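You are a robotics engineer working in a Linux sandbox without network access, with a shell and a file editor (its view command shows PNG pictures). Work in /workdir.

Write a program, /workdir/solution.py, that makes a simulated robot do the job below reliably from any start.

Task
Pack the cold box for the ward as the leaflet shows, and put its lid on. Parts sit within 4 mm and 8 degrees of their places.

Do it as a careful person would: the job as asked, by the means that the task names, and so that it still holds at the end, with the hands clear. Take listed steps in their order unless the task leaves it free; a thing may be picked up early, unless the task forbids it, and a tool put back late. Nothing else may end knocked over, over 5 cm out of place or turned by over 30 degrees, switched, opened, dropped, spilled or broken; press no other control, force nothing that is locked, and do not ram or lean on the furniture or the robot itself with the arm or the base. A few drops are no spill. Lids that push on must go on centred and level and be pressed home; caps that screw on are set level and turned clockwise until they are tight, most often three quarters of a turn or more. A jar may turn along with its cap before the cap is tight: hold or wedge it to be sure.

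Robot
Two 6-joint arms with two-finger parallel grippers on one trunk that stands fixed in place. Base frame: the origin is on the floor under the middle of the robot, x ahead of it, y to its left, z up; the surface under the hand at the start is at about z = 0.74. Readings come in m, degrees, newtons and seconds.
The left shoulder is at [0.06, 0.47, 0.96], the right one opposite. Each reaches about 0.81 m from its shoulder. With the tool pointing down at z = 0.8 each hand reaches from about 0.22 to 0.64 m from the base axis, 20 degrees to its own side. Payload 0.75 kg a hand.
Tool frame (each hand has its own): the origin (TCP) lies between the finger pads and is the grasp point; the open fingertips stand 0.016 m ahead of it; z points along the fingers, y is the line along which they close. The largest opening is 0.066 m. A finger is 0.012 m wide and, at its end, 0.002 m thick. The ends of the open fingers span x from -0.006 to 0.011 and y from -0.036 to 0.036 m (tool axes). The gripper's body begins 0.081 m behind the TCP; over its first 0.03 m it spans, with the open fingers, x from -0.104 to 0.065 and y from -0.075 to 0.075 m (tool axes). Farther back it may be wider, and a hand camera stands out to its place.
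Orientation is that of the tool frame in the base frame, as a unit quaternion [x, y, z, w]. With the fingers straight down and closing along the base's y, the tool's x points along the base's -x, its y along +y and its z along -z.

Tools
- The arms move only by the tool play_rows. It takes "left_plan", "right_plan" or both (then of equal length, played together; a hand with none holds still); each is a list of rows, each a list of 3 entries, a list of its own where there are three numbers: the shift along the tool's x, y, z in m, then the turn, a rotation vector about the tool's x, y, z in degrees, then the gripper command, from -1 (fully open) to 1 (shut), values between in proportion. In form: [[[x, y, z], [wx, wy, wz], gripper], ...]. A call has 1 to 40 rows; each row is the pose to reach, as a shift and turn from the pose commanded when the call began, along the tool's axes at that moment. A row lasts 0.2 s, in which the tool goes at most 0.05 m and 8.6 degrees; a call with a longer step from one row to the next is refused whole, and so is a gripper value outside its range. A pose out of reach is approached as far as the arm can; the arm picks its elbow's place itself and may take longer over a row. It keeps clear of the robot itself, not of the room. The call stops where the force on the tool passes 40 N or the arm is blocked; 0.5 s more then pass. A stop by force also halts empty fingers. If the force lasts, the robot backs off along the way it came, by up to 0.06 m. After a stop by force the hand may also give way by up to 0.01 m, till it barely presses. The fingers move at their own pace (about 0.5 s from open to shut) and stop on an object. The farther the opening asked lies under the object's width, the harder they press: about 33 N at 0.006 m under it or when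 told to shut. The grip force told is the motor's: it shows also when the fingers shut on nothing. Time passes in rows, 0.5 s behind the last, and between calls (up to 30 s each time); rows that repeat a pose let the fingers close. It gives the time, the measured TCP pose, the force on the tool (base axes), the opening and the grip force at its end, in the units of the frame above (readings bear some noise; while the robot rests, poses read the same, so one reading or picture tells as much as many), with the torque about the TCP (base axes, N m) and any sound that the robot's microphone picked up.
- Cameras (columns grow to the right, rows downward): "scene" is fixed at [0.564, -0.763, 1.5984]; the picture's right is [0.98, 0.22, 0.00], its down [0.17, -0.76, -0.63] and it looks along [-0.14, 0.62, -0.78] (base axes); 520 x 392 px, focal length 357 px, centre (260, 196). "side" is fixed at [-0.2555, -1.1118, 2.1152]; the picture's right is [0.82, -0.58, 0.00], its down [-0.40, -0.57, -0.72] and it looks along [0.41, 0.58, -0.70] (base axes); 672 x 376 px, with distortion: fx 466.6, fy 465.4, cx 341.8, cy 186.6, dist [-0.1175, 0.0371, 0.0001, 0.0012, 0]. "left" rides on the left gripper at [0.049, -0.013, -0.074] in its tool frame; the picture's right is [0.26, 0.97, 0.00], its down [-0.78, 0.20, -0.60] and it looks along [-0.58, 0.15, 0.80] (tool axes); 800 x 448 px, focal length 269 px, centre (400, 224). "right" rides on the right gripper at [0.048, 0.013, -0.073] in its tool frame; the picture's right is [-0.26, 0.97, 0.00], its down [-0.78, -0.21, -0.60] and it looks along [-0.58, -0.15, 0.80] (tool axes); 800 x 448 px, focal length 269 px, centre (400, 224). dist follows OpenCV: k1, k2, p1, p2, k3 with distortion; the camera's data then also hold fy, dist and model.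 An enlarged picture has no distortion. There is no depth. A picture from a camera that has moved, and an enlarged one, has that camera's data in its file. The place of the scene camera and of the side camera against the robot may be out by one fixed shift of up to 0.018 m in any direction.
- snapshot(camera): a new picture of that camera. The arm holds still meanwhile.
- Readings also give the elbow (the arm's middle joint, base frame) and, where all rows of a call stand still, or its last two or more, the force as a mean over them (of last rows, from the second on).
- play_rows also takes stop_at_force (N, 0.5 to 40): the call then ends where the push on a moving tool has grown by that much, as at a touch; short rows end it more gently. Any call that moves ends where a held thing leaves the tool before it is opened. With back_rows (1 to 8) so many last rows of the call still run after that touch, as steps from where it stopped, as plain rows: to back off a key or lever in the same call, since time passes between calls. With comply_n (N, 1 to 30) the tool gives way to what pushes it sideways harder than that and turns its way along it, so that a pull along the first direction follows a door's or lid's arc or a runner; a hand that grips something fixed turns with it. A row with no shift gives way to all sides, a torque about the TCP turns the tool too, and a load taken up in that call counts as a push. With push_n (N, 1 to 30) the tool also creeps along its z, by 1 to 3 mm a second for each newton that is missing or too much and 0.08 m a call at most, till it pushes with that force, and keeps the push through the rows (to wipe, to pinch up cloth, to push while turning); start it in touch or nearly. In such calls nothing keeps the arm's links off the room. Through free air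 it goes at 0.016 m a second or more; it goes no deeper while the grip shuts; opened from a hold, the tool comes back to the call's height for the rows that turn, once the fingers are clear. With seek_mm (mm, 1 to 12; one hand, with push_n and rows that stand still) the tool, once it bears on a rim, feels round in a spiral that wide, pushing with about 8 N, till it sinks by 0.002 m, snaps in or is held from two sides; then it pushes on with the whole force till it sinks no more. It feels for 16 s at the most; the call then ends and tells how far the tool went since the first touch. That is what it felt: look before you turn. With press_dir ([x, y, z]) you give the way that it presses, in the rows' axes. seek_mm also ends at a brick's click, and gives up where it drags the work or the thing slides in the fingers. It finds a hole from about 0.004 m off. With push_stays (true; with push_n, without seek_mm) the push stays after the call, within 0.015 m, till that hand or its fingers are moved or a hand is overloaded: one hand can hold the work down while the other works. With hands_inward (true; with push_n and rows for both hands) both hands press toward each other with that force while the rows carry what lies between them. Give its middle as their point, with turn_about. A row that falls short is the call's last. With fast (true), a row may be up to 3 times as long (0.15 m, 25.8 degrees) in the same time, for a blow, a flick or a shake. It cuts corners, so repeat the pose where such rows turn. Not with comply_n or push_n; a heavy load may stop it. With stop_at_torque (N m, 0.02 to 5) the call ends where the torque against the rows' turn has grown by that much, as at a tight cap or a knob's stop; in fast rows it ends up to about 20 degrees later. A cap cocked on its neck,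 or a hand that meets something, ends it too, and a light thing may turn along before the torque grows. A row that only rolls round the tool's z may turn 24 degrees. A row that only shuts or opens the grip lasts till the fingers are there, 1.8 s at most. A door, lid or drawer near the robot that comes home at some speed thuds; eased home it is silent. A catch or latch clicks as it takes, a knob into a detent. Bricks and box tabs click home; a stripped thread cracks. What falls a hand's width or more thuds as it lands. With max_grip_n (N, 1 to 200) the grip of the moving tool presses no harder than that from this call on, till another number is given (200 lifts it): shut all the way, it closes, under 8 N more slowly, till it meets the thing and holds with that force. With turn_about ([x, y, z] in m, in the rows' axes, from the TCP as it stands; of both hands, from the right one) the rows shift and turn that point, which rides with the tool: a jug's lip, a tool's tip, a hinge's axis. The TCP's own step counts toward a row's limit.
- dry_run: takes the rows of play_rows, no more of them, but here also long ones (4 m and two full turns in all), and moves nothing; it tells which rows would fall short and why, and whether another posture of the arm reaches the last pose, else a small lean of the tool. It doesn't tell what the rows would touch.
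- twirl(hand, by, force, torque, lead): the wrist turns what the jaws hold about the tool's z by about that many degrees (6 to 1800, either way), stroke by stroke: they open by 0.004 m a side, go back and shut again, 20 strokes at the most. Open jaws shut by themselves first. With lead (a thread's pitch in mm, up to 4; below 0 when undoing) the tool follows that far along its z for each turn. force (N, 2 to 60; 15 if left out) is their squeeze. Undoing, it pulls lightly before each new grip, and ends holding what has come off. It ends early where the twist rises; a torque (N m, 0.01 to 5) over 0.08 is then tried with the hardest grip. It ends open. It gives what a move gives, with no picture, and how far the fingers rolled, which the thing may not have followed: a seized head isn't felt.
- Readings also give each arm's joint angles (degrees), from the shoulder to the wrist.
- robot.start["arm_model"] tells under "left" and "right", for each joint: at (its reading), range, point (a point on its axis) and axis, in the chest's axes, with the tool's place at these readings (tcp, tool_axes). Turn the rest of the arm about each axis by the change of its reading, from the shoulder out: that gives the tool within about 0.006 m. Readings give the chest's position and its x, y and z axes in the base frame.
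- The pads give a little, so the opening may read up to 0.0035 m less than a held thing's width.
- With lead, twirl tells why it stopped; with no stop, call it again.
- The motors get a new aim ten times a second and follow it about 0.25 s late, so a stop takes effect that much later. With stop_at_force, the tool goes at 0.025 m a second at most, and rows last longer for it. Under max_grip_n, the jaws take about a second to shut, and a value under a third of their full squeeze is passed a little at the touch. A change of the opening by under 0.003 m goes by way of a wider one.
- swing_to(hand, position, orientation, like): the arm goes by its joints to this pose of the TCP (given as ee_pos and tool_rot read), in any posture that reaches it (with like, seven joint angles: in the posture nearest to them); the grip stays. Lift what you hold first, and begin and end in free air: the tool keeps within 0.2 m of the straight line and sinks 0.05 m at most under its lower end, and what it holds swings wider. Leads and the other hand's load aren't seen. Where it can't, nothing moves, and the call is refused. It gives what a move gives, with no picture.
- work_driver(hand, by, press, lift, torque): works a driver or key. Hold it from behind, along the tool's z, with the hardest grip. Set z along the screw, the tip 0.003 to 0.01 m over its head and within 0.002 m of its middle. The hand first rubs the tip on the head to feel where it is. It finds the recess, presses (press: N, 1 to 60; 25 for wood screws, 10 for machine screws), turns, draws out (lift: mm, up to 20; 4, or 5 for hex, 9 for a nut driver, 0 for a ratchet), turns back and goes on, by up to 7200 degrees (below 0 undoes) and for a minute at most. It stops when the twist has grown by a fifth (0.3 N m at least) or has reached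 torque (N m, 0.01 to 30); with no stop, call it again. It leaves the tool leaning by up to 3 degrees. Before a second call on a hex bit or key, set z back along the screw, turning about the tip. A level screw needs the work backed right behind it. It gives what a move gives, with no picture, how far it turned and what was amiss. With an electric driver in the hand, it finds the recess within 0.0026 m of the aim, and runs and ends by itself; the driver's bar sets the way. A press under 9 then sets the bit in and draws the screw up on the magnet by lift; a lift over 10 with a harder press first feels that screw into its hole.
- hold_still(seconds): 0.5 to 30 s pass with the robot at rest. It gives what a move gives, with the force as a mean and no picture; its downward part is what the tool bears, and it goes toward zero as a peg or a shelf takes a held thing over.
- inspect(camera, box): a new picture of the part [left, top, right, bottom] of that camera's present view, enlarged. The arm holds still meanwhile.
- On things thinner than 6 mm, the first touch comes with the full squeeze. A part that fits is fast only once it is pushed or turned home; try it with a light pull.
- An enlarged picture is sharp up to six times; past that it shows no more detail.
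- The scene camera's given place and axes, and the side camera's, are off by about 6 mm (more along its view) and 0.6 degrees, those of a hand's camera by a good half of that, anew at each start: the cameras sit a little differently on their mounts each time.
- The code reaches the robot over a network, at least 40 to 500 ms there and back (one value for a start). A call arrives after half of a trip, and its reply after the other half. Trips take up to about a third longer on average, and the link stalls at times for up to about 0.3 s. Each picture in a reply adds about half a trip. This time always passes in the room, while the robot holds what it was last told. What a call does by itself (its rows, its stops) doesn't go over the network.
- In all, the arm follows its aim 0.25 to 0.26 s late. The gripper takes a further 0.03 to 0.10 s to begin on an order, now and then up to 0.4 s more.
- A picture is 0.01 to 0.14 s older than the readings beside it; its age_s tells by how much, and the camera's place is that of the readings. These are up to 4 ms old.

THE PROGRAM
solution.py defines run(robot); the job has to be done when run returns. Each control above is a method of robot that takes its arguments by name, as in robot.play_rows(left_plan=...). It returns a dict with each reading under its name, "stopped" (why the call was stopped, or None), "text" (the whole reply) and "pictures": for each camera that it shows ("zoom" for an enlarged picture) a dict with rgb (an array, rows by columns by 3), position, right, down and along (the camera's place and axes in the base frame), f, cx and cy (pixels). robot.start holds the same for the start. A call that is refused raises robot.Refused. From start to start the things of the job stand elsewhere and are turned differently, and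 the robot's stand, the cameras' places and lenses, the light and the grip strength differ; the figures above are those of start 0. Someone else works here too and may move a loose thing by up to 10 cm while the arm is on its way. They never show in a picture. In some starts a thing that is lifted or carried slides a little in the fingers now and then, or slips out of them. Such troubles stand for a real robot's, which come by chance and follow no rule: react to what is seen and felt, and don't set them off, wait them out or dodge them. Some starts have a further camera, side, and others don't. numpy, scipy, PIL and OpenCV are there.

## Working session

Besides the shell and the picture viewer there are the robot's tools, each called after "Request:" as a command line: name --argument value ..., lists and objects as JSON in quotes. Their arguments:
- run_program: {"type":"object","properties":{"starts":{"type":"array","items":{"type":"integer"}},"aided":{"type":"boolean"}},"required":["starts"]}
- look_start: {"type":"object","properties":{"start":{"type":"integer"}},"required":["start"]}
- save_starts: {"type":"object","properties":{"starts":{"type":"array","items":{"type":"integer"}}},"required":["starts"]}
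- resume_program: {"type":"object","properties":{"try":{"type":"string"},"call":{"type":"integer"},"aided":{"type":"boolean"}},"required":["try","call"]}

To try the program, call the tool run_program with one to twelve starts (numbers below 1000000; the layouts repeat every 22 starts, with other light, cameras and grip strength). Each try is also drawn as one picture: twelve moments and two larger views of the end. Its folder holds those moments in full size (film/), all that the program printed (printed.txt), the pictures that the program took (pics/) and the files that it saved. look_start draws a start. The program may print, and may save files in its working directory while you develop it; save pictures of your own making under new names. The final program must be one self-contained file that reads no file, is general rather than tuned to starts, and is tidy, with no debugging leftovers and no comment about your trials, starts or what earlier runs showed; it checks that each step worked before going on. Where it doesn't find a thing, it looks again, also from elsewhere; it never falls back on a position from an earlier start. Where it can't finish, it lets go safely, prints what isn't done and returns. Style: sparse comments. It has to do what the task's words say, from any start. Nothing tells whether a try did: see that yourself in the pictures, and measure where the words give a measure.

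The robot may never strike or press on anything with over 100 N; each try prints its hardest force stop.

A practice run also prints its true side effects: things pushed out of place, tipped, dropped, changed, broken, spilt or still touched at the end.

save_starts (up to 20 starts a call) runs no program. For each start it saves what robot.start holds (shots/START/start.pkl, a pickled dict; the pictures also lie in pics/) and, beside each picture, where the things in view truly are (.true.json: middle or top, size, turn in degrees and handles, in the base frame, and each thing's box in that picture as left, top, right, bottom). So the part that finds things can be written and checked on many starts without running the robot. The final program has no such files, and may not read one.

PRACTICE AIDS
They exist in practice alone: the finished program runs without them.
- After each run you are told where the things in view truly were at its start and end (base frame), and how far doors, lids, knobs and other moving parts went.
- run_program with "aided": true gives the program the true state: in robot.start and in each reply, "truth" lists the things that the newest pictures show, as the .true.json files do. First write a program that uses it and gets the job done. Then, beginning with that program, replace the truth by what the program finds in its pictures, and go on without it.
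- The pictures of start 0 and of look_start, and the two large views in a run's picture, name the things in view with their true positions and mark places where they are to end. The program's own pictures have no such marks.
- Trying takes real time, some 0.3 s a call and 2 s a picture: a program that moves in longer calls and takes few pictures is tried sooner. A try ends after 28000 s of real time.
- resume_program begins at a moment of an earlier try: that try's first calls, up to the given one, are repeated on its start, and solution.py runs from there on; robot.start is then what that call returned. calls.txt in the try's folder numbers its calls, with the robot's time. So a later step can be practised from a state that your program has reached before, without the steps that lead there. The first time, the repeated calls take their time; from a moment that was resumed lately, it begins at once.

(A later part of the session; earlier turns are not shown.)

Request:
run_program --starts '[3,5,16,17,11,4,7,20]' --aided true

```text
start 3: the program ran to its end; ended at 35 s after 20 calls; force stops 0; side effects: none; picture: runs/011_start3/film.png
truly, at the start (base frame, m): cold box middle [0.575, 0.1, 0.79], turned -90.0 degrees; vial insert middle [0.647, 0.494, 0.776], turned 174.0 degrees; insulin vial middle [0.415, 0.403, 0.755], turned 83.0 degrees; insulin vial middle [0.421, 0.303, 0.769], turned 133.0 degrees; insulin vial middle [0.541, 0.252, 0.775], turned -155.0 degrees; temperature logger middle [0.447, 0.109, 0.77], turned 132.0 degrees; cool pack middle [0.405, -0.079, 0.777], turned 144.0 degrees; cool pack middle [0.521, -0.28, 0.783], turned -113.0 degrees; cold box lid middle [0.58, -0.119, 0.769], turned 0.0 degrees; cool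 pack board middle [0.575, -0.175, 0.743], turned -90.0 degrees; cold dose board middle [0.575, 0.335, 0.749], turned -90.0 degrees
truly, at the end (base frame, m): cold box middle [0.575, 0.1, 0.79], turned -90.0 degrees; vial insert middle [0.647, 0.494, 0.776], turned 174.0 degrees; insulin vial middle [0.415, 0.403, 0.755], turned 83.0 degrees; insulin vial middle [0.421, 0.303, 0.769], turned 133.0 degrees; insulin vial middle [0.541, 0.252, 0.775], turned -155.0 degrees; temperature logger middle [0.447, 0.109, 0.77], turned 132.0 degrees; cool pack middle [0.405, -0.079, 0.777], turned 144.0 degrees; cool pack middle [0.521, -0.28, 0.783], turned -113.0 degrees; cold box lid middle [0.58, -0.119, 0.769], turned 0.0 degrees; cool pack board middle [0.575, -0.175, 0.743], turned -90.0 degrees; green t-shirt middle [0.832, -0.343, 0.786], its own corners (two of the hem, then the upper outer ends) [[0.733, -0.301, 0.742], [0.765, -0.319, 0.741], [0.735, -0.383, 0.77], [0.735, -0.369, 0.744]], the middle of its top edge [0.89, -0.365, 0.819], 12% lying open; cold dose board middle [0.575, 0.335, 0.749], turned -90.0 degrees
right [  0.961  -14.3307 113.6249 -10.1241  81.0149 -87.4268] [ 0.01  0.07  0.31  0.1  -0.19  0.29] [-0.6  0.4 -2. ]
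left [-37.8444  22.0785  67.6128   9.2718  86.5499 111.9007] [ 0.08 -0.07  0.18 -0.1  -0.4  -0.1 ] [ 0.7 -0.2 -0.4]
left [-37.3048  30.555   53.8547   8.1052 101.5764  53.9085] [-0.04  0.4  -0.51 -0.08  0.73  0.25] [-0.9 -0.2 -0.7]
left [-46.1811  -2.0149 100.0288   0.      81.9861 -16.1811] [-0.06 -0.13  0.61  0.18 -0.78  0.19] [ 0.2  0.2 -2.4]
left [-21.8879  24.6378  63.134    3.9326  89.1394 -51.8409] [ 0.12 -0.03 -0.17  0.17  0.49 -0.15] [-0.5  2.   1.1]
left [ -0.961  -14.3307 113.6249  10.1241  81.0149  87.4268] [ 0.06 -0.12  0.43 -0.25 -0.47 -0.21] [-0.4 -0.6 -1.8]
right [  37.8444   22.0785   67.6128   -9.2718   86.5499 -111.9007] [ 0.21 -0.13  0.54  0.06 -0.24  0.28] [-2.   0.9 -1.8]
right [ 37.3048  30.555   53.8547  -8.1052 101.5764 -53.9085] [-0.16  0.38 -0.81  0.12  0.57 -0.46] [ 1.1 -0.3  0.9]
right [ 46.1811  -2.0149 100.0288  -0.      81.9861  16.1811] [ 0.15 -0.16  0.25 -0.48 -0.2   0.08] [ 0.2 -0.9 -0.3]
right [21.8879 24.6378 63.134  -3.9326 89.1394 51.8409] [ 0.13  0.12  0.2  -0.11  0.08  0.3 ] [-1.   0.4 -2.1]

start 5: the program ran to its end; ended at 35 s after 20 calls; force stops 0; side effects: none; picture: runs/011_start5/film.png
truly, at the start (base frame, m): cold box middle [0.575, 0.1, 0.79], turned -95.0 degrees; vial insert middle [0.642, 0.45, 0.781], turned 32.0 degrees; insulin vial middle [0.422, 0.382, 0.755], turned 88.0 degrees; insulin vial middle [0.432, 0.49, 0.769], turned -143.0 degrees; insulin vial middle [0.432, 0.115, 0.769], turned 126.0 degrees; temperature logger middle [0.446, 0.028, 0.77], turned 154.0 degrees; cool pack middle [0.634, -0.301, 0.783], turned 3.0 degrees; cool pack middle [0.54, -0.379, 0.777], turned -49.0 degrees; cold box lid middle [0.58, -0.119, 0.769], turned 0.0 degrees; cool pack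 board middle [0.575, -0.175, 0.743], turned -90.0 degrees
truly, at the end (base frame, m): cold box middle [0.575, 0.1, 0.79], turned -95.0 degrees; vial insert middle [0.642, 0.45, 0.781], turned 32.0 degrees; insulin vial middle [0.422, 0.382, 0.755], turned 88.0 degrees; insulin vial middle [0.432, 0.49, 0.769], turned -143.0 degrees; insulin vial middle [0.432, 0.115, 0.769], turned 126.0 degrees; temperature logger middle [0.446, 0.028, 0.77], turned 154.0 degrees; cool pack middle [0.634, -0.301, 0.783], turned 3.0 degrees; cool pack middle [0.54, -0.379, 0.777], turned -49.0 degrees; cold box lid middle [0.58, -0.119, 0.769], turned 0.0 degrees; cool pack board middle [0.575, -0.175, 0.743], turned -90.0 degrees; green t-shirt middle [0.832, -0.343, 0.786], its own corners (two of the hem, then the upper outer ends) [[0.733, -0.301, 0.742], [0.765, -0.319, 0.741], [0.735, -0.383, 0.77], [0.735, -0.369, 0.744]], the middle of its top edge [0.89, -0.365, 0.819], 12% lying open; cold dose board middle [0.579, 0.336, 0.749], turned -88.0 degrees
right [  0.9603 -14.2835 113.6384 -10.1258  80.9551 -87.4167] [ 0.27  0.54 -0.18 -0.22 -0.12  0.59] [ 1.9  0.6 -1.6]
left [-37.8294  22.1137  67.6151   9.2712  86.5104 111.9095] [-0.05  0.31 -0.14  0.18 -0.08 -0.1 ] [ 1.  -0.5 -1.7]
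left [-37.291   30.5908  53.852    8.1057 101.5417  53.9177] [-0.02  0.03 -0.01 -0.17  0.03  0.2 ] [-0.5 -0.6 -0.3]
left [-46.1572  -1.9814 100.0476   0.      81.9338 -16.1572] [-0.03 -0.02  0.14 -0.08  0.23 -0.22] [-1.3  0.7 -0.6]
left [-21.879   24.6792  63.1251   3.9321  89.1064 -51.8343] [ 0.08 -0.02 -0.06  0.15 -0.22  0.39] [1.3 0.8 0.6]
left [ -0.9603 -14.2835 113.6384  10.1258  80.9551  87.4167] [-0.68 -0.04 -0.06 -0.04  0.33 -1.04] [-0.6 -3.4  0.5]
right [  37.8294   22.1137   67.6151   -9.2712   86.5104 -111.9095] [ 0.27 -0.21  0.13  0.28  0.51 -0.12] [-3.8  1.1  0.8]
right [ 37.291   30.5908  53.852   -8.1057 101.5417 -53.9177] [-0.11 -0.18  0.33 -0.03 -0.37 -0.32] [ 0.7 -0.8 -0.2]
right [ 46.1572  -1.9814 100.0476  -0.      81.9338  16.1572] [ 0.17  0.08  0.17  0.04 -0.41  0.04] [-0.3  1.4 -1.4]
right [21.879  24.6792 63.1251 -3.9321 89.1064 51.8343] [-0.19 -0.18  0.14 -0.3   0.14 -0.04] [-0.1 -2.9  0.8]

start 16: the program ran to its end; ended at 43 s after 20 calls; force stops 0; side effects: none; picture: runs/011_start16/film.png
truly, at the start (base frame, m): cold box middle [0.545, 0.021, 0.79], turned 1.0 degrees; vial insert middle [0.639, 0.347, 0.781], turned -108.0 degrees; insulin vial middle [0.376, 0.224, 0.769], turned 30.0 degrees; insulin vial middle [0.727, 0.152, 0.755], turned 93.0 degrees; insulin vial middle [0.45, -0.096, 0.769], turned -131.0 degrees; temperature logger middle [0.408, 0.338, 0.77], turned 15.0 degrees; cool pack middle [0.555, -0.325, 0.783], turned -90.0 degrees; cool pack middle [0.416, -0.4, 0.75], turned -174.0 degrees; cold box lid middle [0.58, -0.219, 0.769], turned 0.0 degrees; cold dose board middle [0.576, 0.23, 0.749], turned -92.0 degrees; cool pack board middle [0.575, -0.275, 0.743], turned -90.0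 degrees
truly, at the end (base frame, m): cold box middle [0.545, 0.021, 0.79], turned 1.0 degrees; vial insert middle [0.639, 0.347, 0.781], turned -108.0 degrees; insulin vial middle [0.376, 0.224, 0.769], turned 30.0 degrees; insulin vial middle [0.727, 0.152, 0.755], turned 93.0 degrees; insulin vial middle [0.45, -0.096, 0.769], turned -131.0 degrees; temperature logger middle [0.408, 0.338, 0.77], turned 15.0 degrees; cool pack middle [0.555, -0.325, 0.783], turned -90.0 degrees; cool pack middle [0.416, -0.4, 0.75], turned -174.0 degrees; cold box lid middle [0.58, -0.219, 0.769], turned 0.0 degrees; cool pack board middle [0.575, -0.275, 0.743], turned -90.0 degrees; green t-shirt middle [0.831, -0.444, 0.786], its own corners (two of the hem, then the upper outer ends) [[0.733, -0.401, 0.742], [0.765, -0.42, 0.741], [0.735, -0.484, 0.77], [0.735, -0.469, 0.744]], the middle of its top edge [0.89, -0.465, 0.819], 12% lying open; cold box leaflet middle [0.829, -0.096, 0.873], turned -90.0 degrees
right [  0.9811 -14.3021 113.656  -10.1256  80.9597 -87.3964] [-0.16  0.27 -0.2   0.03  0.16  0.07] [ 0.5 -0.7 -0.3]
left [-37.8273  22.0822  67.6644   9.2713  86.4926 111.9088] [-0.01  0.23  0.14  0.07 -0.03 -0.29] [ 0.   0.2 -2.6]
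left [-37.2888  30.5522  53.917    8.1052 101.5152  53.916 ] [ 0.13 -0.19  0.39 -0.32 -0.36  0.12] [-0.1  0.1 -0.6]
left [-46.1577  -2.0076 100.0782   0.      81.9294 -16.1577] [-0.01  0.18 -0.32  0.1   0.2   0.58] [ 0.8 -0.4  0.6]
left [-21.8723  24.6483  63.1746   3.9318  89.0874 -51.8289] [ 0.   -0.34  0.64  0.1   0.08 -0.16] [-2.4  1.4 -0.6]
left [ -0.9402 -14.3027 113.6566  10.1259  80.9527  87.4367] [ 0.12  0.06  0.31  0.01 -0.75 -0.39] [ 1.3  0.5 -1.9]
right [  37.8466   22.1098   67.6213   -9.2724   86.511  -111.8922] [ 0.39  0.03  0.41  0.01 -0.03  0.09] [-2.9  2.  -2.5]
right [ 37.3069  30.5856  53.8608  -8.104  101.5404 -53.9011] [-0.14  0.   -0.26 -0.02 -0.08 -0.23] [ 1.5 -0.4  1.2]
right [ 46.1806  -1.9808 100.0469  -0.      81.9339  16.1806] [ 0.09 -0.06 -0.01 -0.06 -0.03  0.08] [-0.2  0.3  0.4]
right [21.8945 24.666  63.1462 -3.933  89.0995 51.8503] [-0.09 -0.02  0.21 -0.17  0.11  0.06] [-0.5 -1.7 -0.9]

start 17: the program ran to its end; ended at 34 s after 20 calls; force stops 0; side effects: none; picture: runs/011_start17/film.png
truly, at the start (base frame, m): cold box middle [0.525, 0.024, 0.79], turned -168.0 degrees; vial insert middle [0.506, 0.423, 0.781], turned -127.0 degrees; insulin vial middle [0.315, 0.217, 0.769], turned 19.0 degrees; insulin vial middle [0.546, 0.321, 0.775], turned -54.0 degrees; insulin vial middle [0.593, 0.222, 0.775], turned -59.0 degrees; temperature logger middle [0.409, 0.209, 0.746], turned 108.0 degrees; cool pack middle [0.505, -0.275, 0.783], turned -90.0 degrees; cool pack middle [0.552, -0.407, 0.78], turned 28.0 degrees; cold box lid middle [0.53, -0.169, 0.769], turned 0.0 degrees; cold dose board middle [0.535, 0.305, 0.749], turned -78.0 degrees; cool pack board middle [0.525, -0.225, 0.743],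 turned -90.0 degrees
truly, at the end (base frame, m): cold box middle [0.525, 0.024, 0.79], turned -168.0 degrees; vial insert middle [0.506, 0.423, 0.781], turned -127.0 degrees; insulin vial middle [0.315, 0.217, 0.769], turned 19.0 degrees; insulin vial middle [0.546, 0.321, 0.775], turned -54.0 degrees; insulin vial middle [0.593, 0.222, 0.775], turned -59.0 degrees; temperature logger middle [0.409, 0.209, 0.746], turned 108.0 degrees; cool pack middle [0.505, -0.275, 0.783], turned -90.0 degrees; cool pack middle [0.552, -0.407, 0.78], turned 28.0 degrees; cold box lid middle [0.53, -0.169, 0.769], turned 0.0 degrees; cool pack board middle [0.525, -0.225, 0.743], turned -90.0 degrees; green t-shirt middle [0.781, -0.394, 0.786], its own corners (two of the hem, then the upper outer ends) [[0.683, -0.351, 0.742], [0.715, -0.37, 0.741], [0.685, -0.434, 0.77], [0.685, -0.419, 0.744]], the middle of its top edge [0.84, -0.415, 0.819], 12% lying open; cold dose board middle [0.535, 0.305, 0.749], turned -78.0 degrees
right [  0.9402 -14.2996 113.673  -10.1265  80.9334 -87.4332] [ 0.39  0.22  0.16 -0.29  0.14  0.7 ] [-0.7  0.9 -1.7]
left [-37.8466  22.1097  67.6406   9.2725  86.4921 111.8891] [-0.08  0.32 -0.18  0.05  0.35 -0.21] [-0.5 -0.3 -1.8]
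left [-37.3069  30.5829  53.8845   8.1034 101.5196  53.8981] [ 0.13 -0.04  0.05 -0.17 -0.24  0.82] [ 0.8  0.1 -0.1]
left [-46.1806  -1.9782 100.0632   0.      81.915  -16.1806] [-0.11  0.39 -0.09  0.1  -0.24 -0.33] [ 0.9 -1.4 -1.9]
left [-21.8945  24.6651  63.1668   3.933   89.0799 -51.8516] [-0.09 -0.37  0.44  0.25  0.14 -0.38] [-2.1  1.   0.8]
left [ -0.9811 -14.299  113.6724  10.1261  80.9405  87.3929] [ 0.3  -0.04  0.27 -0.32 -0.69  0.2 ] [ 1.   0.3 -1.4]
right [  37.8273   22.0821   67.6837   -9.2714   86.4737 -111.9057] [-0.01 -0.41  0.13  0.22  0.22 -0.03] [-1.7 -0.5  2.6]
right [ 37.2888  30.5496  53.9407  -8.1046 101.4944 -53.913 ] [ 0.13 -0.19  0.43 -0.02 -0.44 -0.39] [-0.5  0.9 -0.6]
right [ 46.1577  -2.005  100.0944  -0.      81.9106  16.1577] [ 0.05  0.32 -0.22 -0.2   0.02  0.42] [ 1.1  0.6 -0.8]
right [21.8723 24.6474 63.1951 -3.9318 89.0678 51.8303] [-0.11 -0.27  0.4   0.12 -0.07 -0.42] [-1.1 -1.   0.1]

start 11: the program ran to its end; ended at 39 s after 20 calls; force stops 0; side effects: none; picture: runs/011_start11/film.png
truly, at the start (base frame, m): cold box middle [0.41, 0.018, 0.79], turned -3.0 degrees; vial insert middle [0.65, 0.034, 0.776], turned -2.0 degrees; insulin vial middle [0.545, 0.4, 0.769], turned 153.0 degrees; insulin vial middle [0.648, -0.089, 0.769], turned -39.0 degrees; insulin vial middle [0.595, 0.191, 0.775], turned -52.0 degrees; temperature logger middle [0.377, 0.253, 0.77], turned -119.0 degrees; cool pack middle [0.502, -0.433, 0.777], turned 102.0 degrees; cool pack middle [0.576, -0.34, 0.783], turned -84.0 degrees; cold box lid middle [0.58, -0.219, 0.769], turned 0.0 degrees; cold dose board middle [0.575, 0.235, 0.749], turned -90.0 degrees; cool pack board middle [0.575, -0.275, 0.743], turned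 -90.0 degrees
truly, at the end (base frame, m): cold box middle [0.41, 0.018, 0.79], turned -3.0 degrees; vial insert middle [0.65, 0.034, 0.776], turned -2.0 degrees; insulin vial middle [0.545, 0.4, 0.769], turned 153.0 degrees; insulin vial middle [0.648, -0.089, 0.769], turned -39.0 degrees; insulin vial middle [0.595, 0.191, 0.775], turned -52.0 degrees; temperature logger middle [0.377, 0.253, 0.77], turned -119.0 degrees; cool pack middle [0.502, -0.433, 0.777], turned 102.0 degrees; cool pack middle [0.576, -0.34, 0.783], turned -84.0 degrees; cold box lid middle [0.58, -0.219, 0.769], turned 0.0 degrees; cool pack board middle [0.575, -0.275, 0.743], turned -90.0 degrees; green t-shirt middle [0.832, -0.443, 0.786], its own corners (two of the hem, then the upper outer ends) [[0.733, -0.401, 0.742], [0.765, -0.419, 0.741], [0.735, -0.483, 0.77], [0.735, -0.469, 0.744]], the middle of its top edge [0.89, -0.465, 0.819], 12% lying open
right [  0.9807 -14.2832 113.6381 -10.1256  80.9587 -87.3966] [ 0.06 -0.18  0.37 -0.14 -0.06  0.35] [-1.5 -0.2 -0.9]
left [-37.8198  22.0999  67.6367   9.2707  86.5012 111.9178] [-0.16  0.37 -0.17  0.12  0.37 -0.07] [-0.8 -0.6 -2.2]
left [-37.2819  30.5741  53.8801   8.1063 101.5291  53.9251] [-0.03 -0.22  0.19 -0.03 -0.52  0.17] [ 0.6 -0.9  0.7]
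left [-46.1458  -1.9947 100.0632   0.      81.9316 -16.1458] [ 0.2   0.13  0.   -0.02  0.12 -0.  ] [ 0.6  1.  -0.8]
left [-21.8679  24.6703  63.1392   3.9315  89.1003 -51.8236] [-0.05 -0.13  0.19 -0.12 -0.13 -0.11] [-0.6 -0.7  0.1]
left [ -0.9398 -14.2838 113.6387  10.126   80.9516  87.4368] [-0.28 -0.14 -0.02  0.22  0.21 -0.2 ] [-0.6 -0.6  0.9]
right [  37.8391   22.1275   67.5935   -9.2718   86.5196 -111.9012] [ 0.01  0.23 -0.51  0.27  0.52 -0.29] [-0.5  0.9  0.6]
right [ 37.3     30.6075  53.8238  -8.1051 101.5543 -53.9102] [ 0.03  0.19 -0.19  0.07 -0.07 -0.2 ] [ 0.5  1.  -0.7]
right [ 46.1687  -1.968  100.032   -0.      81.936   16.1687] [ 0.28 -0.08  0.31 -0.44 -0.5   0.33] [ 0.1  0.4 -1.1]
right [21.8901 24.6881 63.1109 -3.9327 89.1124 51.8449] [-0.01  0.35 -0.48 -0.15  0.84  0.12] [-0.7 -0.9 -0.5]

start 4: the program ran to its end; ended at 44 s after 20 calls; force stops 0; side effects: none; picture: runs/011_start4/film.png
truly, at the start (base frame, m): cold box middle [0.587, 0.051, 0.79], turned -176.0 degrees; vial insert middle [0.652, 0.267, 0.782], turned 85.0 degrees; insulin vial middle [0.459, 0.184, 0.769], turned -62.0 degrees; insulin vial middle [0.423, 0.433, 0.769], turned -125.0 degrees; insulin vial middle [0.394, 0.268, 0.769], turned 139.0 degrees; temperature logger middle [0.445, -0.014, 0.77], turned -16.0 degrees; cool pack middle [0.631, -0.235, 0.783], turned 166.0 degrees; cool pack middle [0.602, -0.429, 0.777], turned 75.0 degrees; cold box lid middle [0.464, -0.158, 0.769], turned 171.0 degrees; cold dose board middle [0.589, 0.308, 0.749], turned -91.0 degrees; cool pack board middle [0.559, -0.233, 0.743], turned -90.0 degrees
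truly, at the end (base frame, m): cold box middle [0.587, 0.051, 0.79], turned -176.0 degrees; vial insert middle [0.652, 0.267, 0.782], turned 85.0 degrees; insulin vial middle [0.459, 0.184, 0.769], turned -62.0 degrees; insulin vial middle [0.423, 0.433, 0.769], turned -125.0 degrees; insulin vial middle [0.394, 0.268, 0.769], turned 139.0 degrees; temperature logger middle [0.445, -0.014, 0.77], turned -16.0 degrees; cool pack middle [0.631, -0.235, 0.783], turned 166.0 degrees; cool pack middle [0.602, -0.429, 0.777], turned 75.0 degrees; cold box lid middle [0.464, -0.158, 0.769], turned 171.0 degrees; cool pack board middle [0.559, -0.233, 0.743], turned -90.0 degrees; green t-shirt middle [0.832, -0.393, 0.786], its own corners (two of the hem, then the upper outer ends) [[0.733, -0.351, 0.742], [0.765, -0.369, 0.741], [0.735, -0.433, 0.77], [0.735, -0.419, 0.744]], the middle of its top edge [0.89, -0.415, 0.819], 12% lying open; cold dose board middle [0.589, 0.308, 0.749], turned -91.0 degrees
right [  0.9402 -14.2996 113.673  -10.1265  80.9334 -87.4332] [ 0.15  0.09  0.19 -0.22 -0.06  0.46] [-0.4  0.  -1.3]
left [-37.8466  22.1097  67.6406   9.2725  86.4921 111.8891] [-0.12  0.22  0.06 -0.02  0.15 -0.49] [-1.  -0.6 -2.2]
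left [-37.3069  30.5829  53.8845   8.1034 101.5196  53.8981] [ 0.17  0.15 -0.33 -0.26  0.1   0.72] [0.9 0.  0.3]
left [-46.1806  -1.9782 100.0632   0.      81.915  -16.1806] [-0.1  -0.11  0.55  0.34 -0.78 -0.13] [ 0.6  0.2 -2.2]
left [-21.8945  24.6651  63.1668   3.933   89.0799 -51.8516] [-0.21  0.16 -0.19  0.13  0.58  0.13] [-1.6 -0.8 -0.4]
left [ -0.9811 -14.299  113.6724  10.1261  80.9405  87.3929] [-0.04 -0.28  0.21 -0.27 -0.06 -0.48] [-1.  -1.1  0.1]
right [  37.8273   22.0821   67.6837   -9.2714   86.4737 -111.9057] [ 0.26 -0.22  0.55  0.1  -0.41  0.35] [-2.   1.7 -1.1]
right [ 37.2888  30.5496  53.9407  -8.1046 101.4944 -53.913 ] [-0.27  0.18 -0.63  0.23  0.47 -0.71] [ 1.1 -1.   1.6]
right [ 46.1577  -2.005  100.0944  -0.      81.9106  16.1577] [ 0.07  0.08  0.26 -0.16 -0.37  0.07] [ 0.3  0.1 -1.8]
right [21.8723 24.6474 63.1951 -3.9318 89.0678 51.8303] [ 0.29 -0.51  0.47 -0.57  0.2   0.1 ] [-2.7 -0.6  1.9]

start 7: the program ran to its end; ended at 39 s after 20 calls; force stops 0; side effects: none; picture: runs/011_start7/film.png
truly, at the start (base frame, m): cold box middle [0.537, -0.058, 0.79], turned 173.0 degrees; vial insert middle [0.601, 0.289, 0.782], turned 92.0 degrees; insulin vial middle [0.473, 0.359, 0.769], turned -148.0 degrees; insulin vial middle [0.371, -0.021, 0.769], turned -92.0 degrees; insulin vial middle [0.367, 0.299, 0.755], turned 77.0 degrees; temperature logger middle [0.308, 0.215, 0.77], turned -51.0 degrees; cool pack middle [0.505, -0.375, 0.783], turned -90.0 degrees; cool pack middle [0.595, -0.563, 0.777], turned 47.0 degrees; cold box lid middle [0.519, -0.27, 0.769], turned -177.0 degrees; cold dose board middle [0.517, 0.195, 0.749], turned -95.0 degrees; cool pack board middle [0.525, -0.325, 0.743], turned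 -90.0 degrees
truly, at the end (base frame, m): cold box middle [0.537, -0.058, 0.79], turned 173.0 degrees; vial insert middle [0.601, 0.289, 0.782], turned 92.0 degrees; insulin vial middle [0.473, 0.359, 0.769], turned -148.0 degrees; insulin vial middle [0.371, -0.021, 0.769], turned -92.0 degrees; insulin vial middle [0.367, 0.299, 0.755], turned 77.0 degrees; temperature logger middle [0.308, 0.215, 0.77], turned -51.0 degrees; cool pack middle [0.505, -0.375, 0.783], turned -90.0 degrees; cool pack middle [0.595, -0.563, 0.777], turned 47.0 degrees; cold box lid middle [0.519, -0.27, 0.769], turned -177.0 degrees; cool pack board middle [0.525, -0.325, 0.743], turned -90.0 degrees; green t-shirt middle [0.781, -0.494, 0.786], its own corners (two of the hem, then the upper outer ends) [[0.683, -0.451, 0.742], [0.715, -0.47, 0.741], [0.685, -0.534, 0.77], [0.685, -0.519, 0.744]], the middle of its top edge [0.84, -0.515, 0.819], 12% lying open; cold dose board middle [0.517, 0.195, 0.749], turned -95.0 degrees
right [  0.9402 -14.2965 113.6894 -10.127   80.9142 -87.4297] [-0.02 -0.11  0.34  0.18 -0.15  0.06] [-1.1  0.5 -1.3]
left [-37.8466  22.1096  67.6598   9.2727  86.4732 111.886 ] [-0.2   0.45 -0.24  0.14  0.22 -0.11] [-0.2 -1.3 -2.4]
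left [-37.3069  30.5803  53.9081   8.1028 101.4988  53.895 ] [ 0.12 -0.28  0.39 -0.33 -0.26 -0.03] [-0.5  0.3  0.2]
left [-46.1806  -1.9756 100.0794   0.      81.8962 -16.1806] [-0.06  0.07 -0.    0.12 -0.26 -0.06] [ 0.7 -0.7 -0.4]
left [-21.8945  24.6642  63.1873   3.933   89.0603 -51.853 ] [0.27 0.03 0.08 0.09 0.25 0.34] [-0.1  2.9 -0.7]
left [ -0.9811 -14.2959 113.6888  10.1267  80.9213  87.3895] [-0.29  0.03 -0.06  0.07 -0.22 -0.56] [ 1.2 -1.2  0.2]
right [  37.8273   22.082    67.7029   -9.2716   86.4548 -111.9026] [0.1  0.19 0.13 0.02 0.08 0.14] [-0.9  0.4 -2.3]
right [ 37.2888  30.5469  53.9643  -8.104  101.4736 -53.91  ] [-0.08 -0.03 -0.09 -0.14 -0.24 -0.5 ] [ 1.5 -0.3  0.7]
right [ 46.1577  -2.0023 100.1106  -0.      81.8917  16.1577] [ 0.11  0.26 -0.49 -0.08  0.55  0.33] [0.  0.6 1. ]
right [21.8723 24.6465 63.2157 -3.9318 89.0482 51.8316] [-0.29  0.42 -0.76  0.03  0.47 -0.16] [ 2.  -1.8  0.4]

start 20: the program ran to its end; ended at 37 s after 20 calls; force stops 0; side effects: none; picture: runs/011_start20/film.png
truly, at the start (base frame, m): cold box middle [0.383, 0.155, 0.79], turned -165.0 degrees; vial insert middle [0.583, 0.504, 0.781], turned -26.0 degrees; insulin vial middle [0.654, 0.165, 0.769], turned -153.0 degrees; insulin vial middle [0.571, 0.26, 0.769], turned -137.0 degrees; insulin vial middle [0.379, 0.501, 0.769], turned 155.0 degrees; temperature logger middle [0.611, 0.048, 0.77], turned -15.0 degrees; cool pack middle [0.555, -0.224, 0.783], turned 103.0 degrees; cool pack middle [0.571, -0.344, 0.777], turned -86.0 degrees; cold box lid middle [0.53, -0.069, 0.769], turned 0.0 degrees; cold dose board middle [0.525, 0.385, 0.749], turned -90.0 degrees; cool pack board middle [0.525, -0.125, 0.743], turned -90.0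 degrees
truly, at the end (base frame, m): cold box middle [0.383, 0.155, 0.79], turned -165.0 degrees; vial insert middle [0.583, 0.504, 0.781], turned -26.0 degrees; insulin vial middle [0.654, 0.165, 0.769], turned -153.0 degrees; insulin vial middle [0.571, 0.26, 0.769], turned -137.0 degrees; insulin vial middle [0.379, 0.501, 0.769], turned 155.0 degrees; temperature logger middle [0.611, 0.048, 0.77], turned -15.0 degrees; cool pack middle [0.555, -0.224, 0.783], turned 103.0 degrees; cool pack middle [0.571, -0.344, 0.777], turned -86.0 degrees; cold box lid middle [0.53, -0.069, 0.769], turned 0.0 degrees; cool pack board middle [0.525, -0.125, 0.743], turned -90.0 degrees; cold dose board middle [0.525, 0.385, 0.749], turned -90.0 degrees; green t-shirt middle [0.782, -0.293, 0.786], its own corners (two of the hem, then the upper outer ends) [[0.683, -0.251, 0.742], [0.715, -0.269, 0.741], [0.685, -0.333, 0.77], [0.685, -0.319, 0.744]], the middle of its top edge [0.84, -0.315, 0.819], 12% lying open
right [  0.9197 -14.3093 113.624  -10.125   80.9876 -87.4637] [ 0.27  0.11  0.44 -0.16 -0.4   0.38] [-0.2  0.8 -2.7]
left [-37.8563  22.1238  67.5612   9.2725  86.558  111.8901] [ 0.03  0.09  0.27  0.09 -0.2  -0.16] [ 0.2  0.5 -2.1]
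left [-37.316   30.6077  53.7852   8.1046 101.5946  53.8997] [-0.05  0.34 -0.78 -0.25  0.61  0.39] [-0.4 -1.4  1. ]
left [-46.192   -1.9727  99.9989   0.      81.9738 -16.192 ] [ 0.06  0.04  0.32  0.06 -0.46  0.07] [ 0.6  0.2 -1.9]
left [-21.9056  24.6767  63.0908   3.9335  89.1448 -51.8583] [-0.16 -0.31  0.36  0.32  0.08 -0.2 ] [-1.7  0.4  0.8]
left [ -1.0015 -14.308  113.6228  10.1243  81.0017  87.3832] [-0.07  0.04 -0.02 -0.18 -0.1   0.03] [ 0.5 -1.  -0.2]
right [  37.8176   22.0686   67.6474   -9.2703   86.5212 -111.9233] [-0.17 -0.06  0.13  0.43  0.16  0.06] [-0.9 -0.7 -0.5]
right [ 37.2797  30.5409  53.8977  -8.107  101.5443 -53.9296] [ 0.04  0.29 -0.8  -0.06  0.4  -0.44] [0.9 0.9 1.6]
right [ 46.1462  -2.0262 100.0613  -0.      81.9649  16.1462] [ 0.16  0.28 -0.27 -0.36  0.07  0.31] [ 1.   0.7 -0.3]
right [21.8612 24.6412 63.1476 -3.9311 89.1206 51.8155] [-0.16 -0.39  0.69  0.09 -0.07 -0.32] [-1.9 -1.9 -0.4]
```

```bash
cd /workdir; ls runs; d=$(ls -d runs/*start3); ls $d $d/pics; cat $d/calls.txt | head -30; cat $d/printed.txt
```

```text
003_start5
004_start5
005_start5
006_start11
007_start8
008_start17
009_start11
010_start11
011_start11
011_start16
011_start17
011_start20
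011_start3
011_start4
011_start5
011_start7
runs/011_start3:
calls.txt
film
film.png
log.pkl
pics
printed.txt
solution.py

runs/011_start3/pics:
000_left.json
000_left.png
000_right.json
000_right.png
000_scene.json
000_scene.png
000_side.json
000_side.png
002_right.json
002_right.png
005_left.json
005_left.png
007_left.json
007_left.png
010_left.json
010_left.png
012_left.json
012_left.png
015_left.json
015_left.png
017_right.json
017_right.png
020_right.json
020_right.png
022_right.json
022_right.png
025_right.json
025_right.png
1 3.6 s play_rows
2 3.7 s snapshot
3 9.0 s play_rows
4 9.1 s snapshot
5 12.0 s play_rows
6 12.1 s snapshot
7 15.2 s play_rows
8 15.3 s snapshot
9 18.2 s play_rows
10 18.3 s snapshot
11 22.7 s play_rows
12 22.8 s snapshot
13 25.9 s play_rows
14 26.0 s snapshot
15 28.9 s play_rows
16 29.0 s snapshot
17 32.1 s play_rows
18 32.2 s snapshot
19 35.1 s play_rows
20 35.2 s snapshot
right [  0.961  -14.3307 113.6249 -10.1241  81.0149 -87.4268] [ 0.01  0.07  0.31  0.1  -0.19  0.29] [-0.6  0.4 -2. ]
left [-37.8444  22.0785  67.6128   9.2718  86.5499 111.9007] [ 0.08 -0.07  0.18 -0.1  -0.4  -0.1 ] [ 0.7 -0.2 -0.4]
left [-37.3048  30.555   53.8547   8.1052 101.5764  53.9085] [-0.04  0.4  -0.51 -0.08  0.73  0.25] [-0.9 -0.2 -0.7]
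left [-46.1811  -2.0149 100.0288   0.      81.9861 -16.1811] [-0.06 -0.13  0.61  0.18 -0.78  0.19] [ 0.2  0.2 -2.4]
left [-21.8879  24.6378  63.134    3.9326  89.1394 -51.8409] [ 0.12 -0.03 -0.17  0.17  0.49 -0.15] [-0.5  2.   1.1]
left [ -0.961  -14.3307 113.6249  10.1241  81.0149  87.4268] [ 0.06 -0.12  0.43 -0.25 -0.47 -0.21] [-0.4 -0.6 -1.8]
right [  37.8444   22.0785   67.6128   -9.2718   86.5499 -111.9007] [ 0.21 -0.13  0.54  0.06 -0.24  0.28] [-2.   0.9 -1.8]
right [ 37.3048  30.555   53.8547  -8.1052 101.5764 -53.9085] [-0.16  0.38 -0.81  0.12  0.57 -0.46] [ 1.1 -0.3  0.9]
right [ 46.1811  -2.0149 100.0288  -0.      81.9861  16.1811] [ 0.15 -0.16  0.25 -0.48 -0.2   0.08] [ 0.2 -0.9 -0.3]
right [21.8879 24.6378 63.134  -3.9326 89.1394 51.8409] [ 0.13  0.12  0.2  -0.11  0.08  0.3 ] [-1.   0.4 -2.1]
```

```bash
cd /workdir && ls -la . src tools dev exp runs | head -120 && wc -l src/*.py && cat src/a_geom.py
```

```text
.:
total 84
drwxr-xr-x 11 agent agent  4096 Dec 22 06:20 .
drwxr-xr-x 22 root  root   4096 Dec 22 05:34 ..
drwxr-xr-x  2 agent agent  4096 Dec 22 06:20 dev
drwxr-xr-x  2 agent agent  4096 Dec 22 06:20 exp
drwxr-xr-x  2 agent agent  4096 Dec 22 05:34 pics
drwxr-xr-x 18 agent agent  4096 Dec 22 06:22 runs
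drwxr-xr-x 42 agent agent  4096 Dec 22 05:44 shots
-rw-r--r--  1 agent agent 40055 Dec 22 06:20 solution.py
drwxr-xr-x  2 agent agent  4096 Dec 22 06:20 src
drwxr-xr-x  3 agent agent  4096 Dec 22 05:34 start0
drwxr-xr-x  2 agent agent  4096 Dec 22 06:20 tools
drwxr-xr-x  2 agent agent  4096 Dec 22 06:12 view

dev:
total 12
drwxr-xr-x  2 agent agent 4096 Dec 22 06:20 .
drwxr-xr-x 11 agent agent 4096 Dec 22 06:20 ..
-rw-r--r--  1 agent agent 1178 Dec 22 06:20 rec.py

exp:
total 40
drwxr-xr-x  2 agent agent 4096 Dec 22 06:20 .
drwxr-xr-x 11 agent agent 4096 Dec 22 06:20 ..
-rw-r--r--  1 agent agent 2616 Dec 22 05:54 base.py
-rw-r--r--  1 agent agent  847 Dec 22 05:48 e1.py
-rw-r--r--  1 agent agent 1626 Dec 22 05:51 e2.py
-rw-r--r--  1 agent agent 1266 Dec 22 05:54 e3.py
-rw-r--r--  1 agent agent 1481 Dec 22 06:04 e4.py
-rw-r--r--  1 agent agent 1476 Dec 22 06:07 e5.py
-rw-r--r--  1 agent agent  464 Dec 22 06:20 e6.py
-rw-r--r--  1 agent agent 1414 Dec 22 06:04 kin.py

runs:
total 72
drwxr-xr-x 18 agent agent 4096 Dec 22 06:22 .
drwxr-xr-x 11 agent agent 4096 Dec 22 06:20 ..
drwxr-xr-x  4 agent agent 4096 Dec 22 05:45 003_start5
drwxr-xr-x  4 agent agent 4096 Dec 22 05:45 004_start5
drwxr-xr-x  3 agent agent 4096 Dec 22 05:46 005_start5
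drwxr-xr-x  4 agent agent 4096 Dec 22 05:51 006_start11
drwxr-xr-x  4 agent agent 4096 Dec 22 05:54 007_start8
drwxr-xr-x  4 agent agent 4096 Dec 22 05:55 008_start17
drwxr-xr-x  4 agent agent 4096 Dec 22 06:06 009_start11
drwxr-xr-x  4 agent agent 4096 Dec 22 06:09 010_start11
drwxr-xr-x  4 agent agent 4096 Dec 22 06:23 011_start11
drwxr-xr-x  4 agent agent 4096 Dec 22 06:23 011_start16
drwxr-xr-x  4 agent agent 4096 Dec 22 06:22 011_start17
drwxr-xr-x  4 agent agent 4096 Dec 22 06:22 011_start20
drwxr-xr-x  4 agent agent 4096 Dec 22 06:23 011_start3
drwxr-xr-x  4 agent agent 4096 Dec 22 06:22 011_start4
drwxr-xr-x  4 agent agent 4096 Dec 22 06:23 011_start5
drwxr-xr-x  4 agent agent 4096 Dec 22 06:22 011_start7

src:
total 56
drwxr-xr-x  2 agent agent  4096 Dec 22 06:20 .
drwxr-xr-x 11 agent agent  4096 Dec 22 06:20 ..
-rw-r--r--  1 agent agent  4683 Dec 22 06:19 a_geom.py
-rw-r--r--  1 agent agent 10386 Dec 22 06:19 b_vision.py
-rw-r--r--  1 agent agent 10725 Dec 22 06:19 c_parts.py
-rw-r--r--  1 agent agent 12619 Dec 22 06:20 d_arm.py

tools:
total 76
drwxr-xr-x  2 agent agent 4096 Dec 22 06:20 .
drwxr-xr-x 11 agent agent 4096 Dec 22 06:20 ..
-rw-r--r--  1 agent agent 1525 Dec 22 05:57 chist.py
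-rw-r--r--  1 agent agent 3788 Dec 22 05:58 dbg.py
-rw-r--r--  1 agent agent 1587 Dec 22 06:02 map.py
-rw-r--r--  1 agent agent 1098 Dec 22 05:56 rect.py
-rw-r--r--  1 agent agent  655 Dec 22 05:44 sheet.py
-rw-r--r--  1 agent agent 1106 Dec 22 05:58 t1.py
-rw-r--r--  1 agent agent 1263 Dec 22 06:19 t10.py
-rw-r--r--  1 agent agent 1678 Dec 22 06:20 t11.py
-rw-r--r--  1 agent agent 2167 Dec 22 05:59 t2.py
-rw-r--r--  1 agent agent 2611 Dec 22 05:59 t3.py
-rw-r--r--  1 agent agent 1532 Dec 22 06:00 t4.py
-rw-r--r--  1 agent agent 3584 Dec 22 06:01 t5.py
-rw-r--r--  1 agent agent  866 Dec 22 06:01 t6.py
-rw-r--r--  1 agent agent  397 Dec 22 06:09 t7.py
-rw-r--r--  1 agent agent 1140 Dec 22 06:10 t8.py
-rw-r--r--  1 agent agent 1159 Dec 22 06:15 t9.py
-rw-r--r--  1 agent agent  606 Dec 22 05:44 tab.py
  164 src/a_geom.py
  232 src/b_vision.py
  199 src/c_parts.py
  273 src/d_arm.py
  868 total
"""Packs the cold box as its leaflet shows: cool packs, insert, vials, logger, lid."""
import itertools

import cv2
import numpy as np
from scipy.spatial import ConvexHull
from scipy.spatial.transform import Rotation

TABLE = 0.74
UP = np.array([0.0, 0.0, 1.0])
norm = np.linalg.norm


# ---------------------------------------------------------------- geometry

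def pose(p=(0, 0, 0), R=None):
    T = np.eye(4)
    T[:3, 3] = p
    if R is not None:
        T[:3, :3] = R
    return T


def rot(axis, deg):
    c, s = np.cos(np.radians(deg)), np.sin(np.radians(deg))
    i, j = {"x": (1, 2), "y": (2, 0), "z": (0, 1)}[axis]
    T = np.zeros(np.shape(deg) + (4, 4)) + np.eye(4)
    T[..., i, i] = T[..., j, j] = c
    T[..., j, i], T[..., i, j] = s, -s
    return T


def at(x, y, z, yaw=0.0):
    return pose((x, y, z)) @ rot("z", yaw)


def inv(T):
    return pose(-T[:3, :3].T @ T[:3, 3], T[:3, :3].T)


def xf(T, P):
    if T.ndim > 2:
        return np.asarray(P) @ T[..., :3, :3].swapaxes(-1, -2) + T[..., None, :3, 3]
    return np.asarray(P) @ T[:3, :3].T + T[:3, 3]


def expm(w):
    return cv2.Rodrigues(np.asarray(w, float))[0]


def logm(R):
    return Rotation.from_matrix(R).as_rotvec()


def shifted(T, d):
    T = T.copy()
    T[..., :3, 3] += d
    return T


def raised(T, dz):
    return shifted(T, np.multiply.outer(dz, UP))


def backed(T, d):
    return shifted(T, -d * T[..., :3, 2])


def blend(A, B, t):
    return pose(A[:3, 3] + t * (B[:3, 3] - A[:3, 3]), expm(t * logm(B[:3, :3] @ A[:3, :3].T)) @ A[:3, :3])


def gap(A, B):
    """Distance in m and angle in degrees between two poses."""
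    return norm(A[:3, 3] - B[:3, 3]), np.degrees(norm(logm(A[:3, :3] @ B[:3, :3].T)))


def yaw_of(T):
    return np.degrees(np.arctan2(T[1, 0] - T[0, 1], T[0, 0] + T[1, 1]))


def tilt_of(T):
    return np.degrees(np.arccos(np.clip(T[..., 2, 2], -1, 1)))


def wrap(deg):
    return (deg + 180) % 360 - 180


def unit(v):
    return v / np.maximum(norm(v, axis=-1, keepdims=True), 1e-12)


def ring(r, z, n=40, x=0.0, y=0.0):
    a = np.arange(n) * 2 * np.pi / n
    return np.stack([x + r * np.cos(a), y + r * np.sin(a), np.full(n, z)], 1)


def rounded(hx, hy, r, z, x=0.0, y=0.0, n=5):
    out = []
    for k, (sx, sy) in enumerate([(1, 1), (-1, 1), (-1, -1), (1, -1)]):
        a = np.radians(90 * k + np.linspace(0, 90, n))
        out.append(np.stack([x + sx * (hx - r) + r * np.cos(a), y + sy * (hy - r) + r * np.sin(a), np.full(n, z)], 1))
    return np.vstack(out)


def corners(lo, hi):
    return np.array(list(itertools.product(*zip(lo, hi))), float)


def filleted(hx, hy, z0, z1, r, fillet):
    layers = []
    for a in np.radians([0, 30, 60, 90]):
        inset, rise = fillet * (1 - np.sin(a)), fillet * (1 - np.cos(a))
        layers += [rounded(hx - inset, hy - inset, max(r - inset, 1e-5), z) for z in (z0 + rise, z1 - rise)]
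    return np.vstack(layers)


def planes(P):
    """Half-spaces n.x + d <= 0 of the convex hull of the points."""
    return np.unique(ConvexHull(P).equations.round(6), axis=0)


def prism(hx, hy, z0, z1, r=0.0, x=0.0, y=0.0, n=5):
    return np.vstack([rounded(hx, hy, max(r, 1e-5), z, x, y, n) for z in (z0, z1)])


def drum(r, z0, z1):
    return np.vstack([ring(r, z0), ring(r, z1)])


def lattice(C, counts):
    """Points on the faces of a solid with eight corners."""
    t = np.stack(np.meshgrid(*[np.linspace(0, 1, n) for n in counts], indexing="ij"), -1).reshape(-1, 3)
    t = t[((t == 0) | (t == 1)).any(1)]
    return np.where(corners((0, 0, 0), (1, 1, 1)) > 0, t[:, None], 1 - t[:, None]).prod(2) @ C


def distance(P, slabs):
    """Signed distance from points to upright slabs (hx, hy, z0, z1, corner radius, x, y)."""
    hx, hy, z0, z1, r, x, y = slabs.T
    dx, dy = np.abs(P[:, :1] - x) - hx + r, np.abs(P[:, 1:2] - y) - hy + r
    dz = np.maximum(z0 - P[:, 2:], P[:, 2:] - z1)
    flat = np.hypot(np.maximum(dx, 0), np.maximum(dy, 0)) + np.minimum(np.maximum(dx, dy), 0) - r
    return (np.hypot(np.maximum(flat, 0), np.maximum(dz, 0)) + np.minimum(np.maximum(flat, dz), 0)).min(1)


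def moved(T, solids, grow=0.0):
    M = inv(T)
    return [S @ M - [0, 0, 0, grow] for S in solids]


def hidden(eye, P, solids, skip=0.0015):
    """Whether the sight line from the eye to each point passes through a solid."""
    out = np.zeros(len(P), bool)
    D = P - eye
    end = 1 - skip / norm(D, axis=1)
    for S in solids:
        a, b = S[:, :3] @ eye + S[:, 3], D @ S[:, :3].T
        t = -a / np.where(np.abs(b) < 1e-12, 1e-12, b)
        enter = np.maximum(np.where(b < 0, t, 0).max(1), 0)
        leave = np.minimum(np.where(b >= 0, t, 1).min(1), end)
        out |= enter < leave
    return out
```

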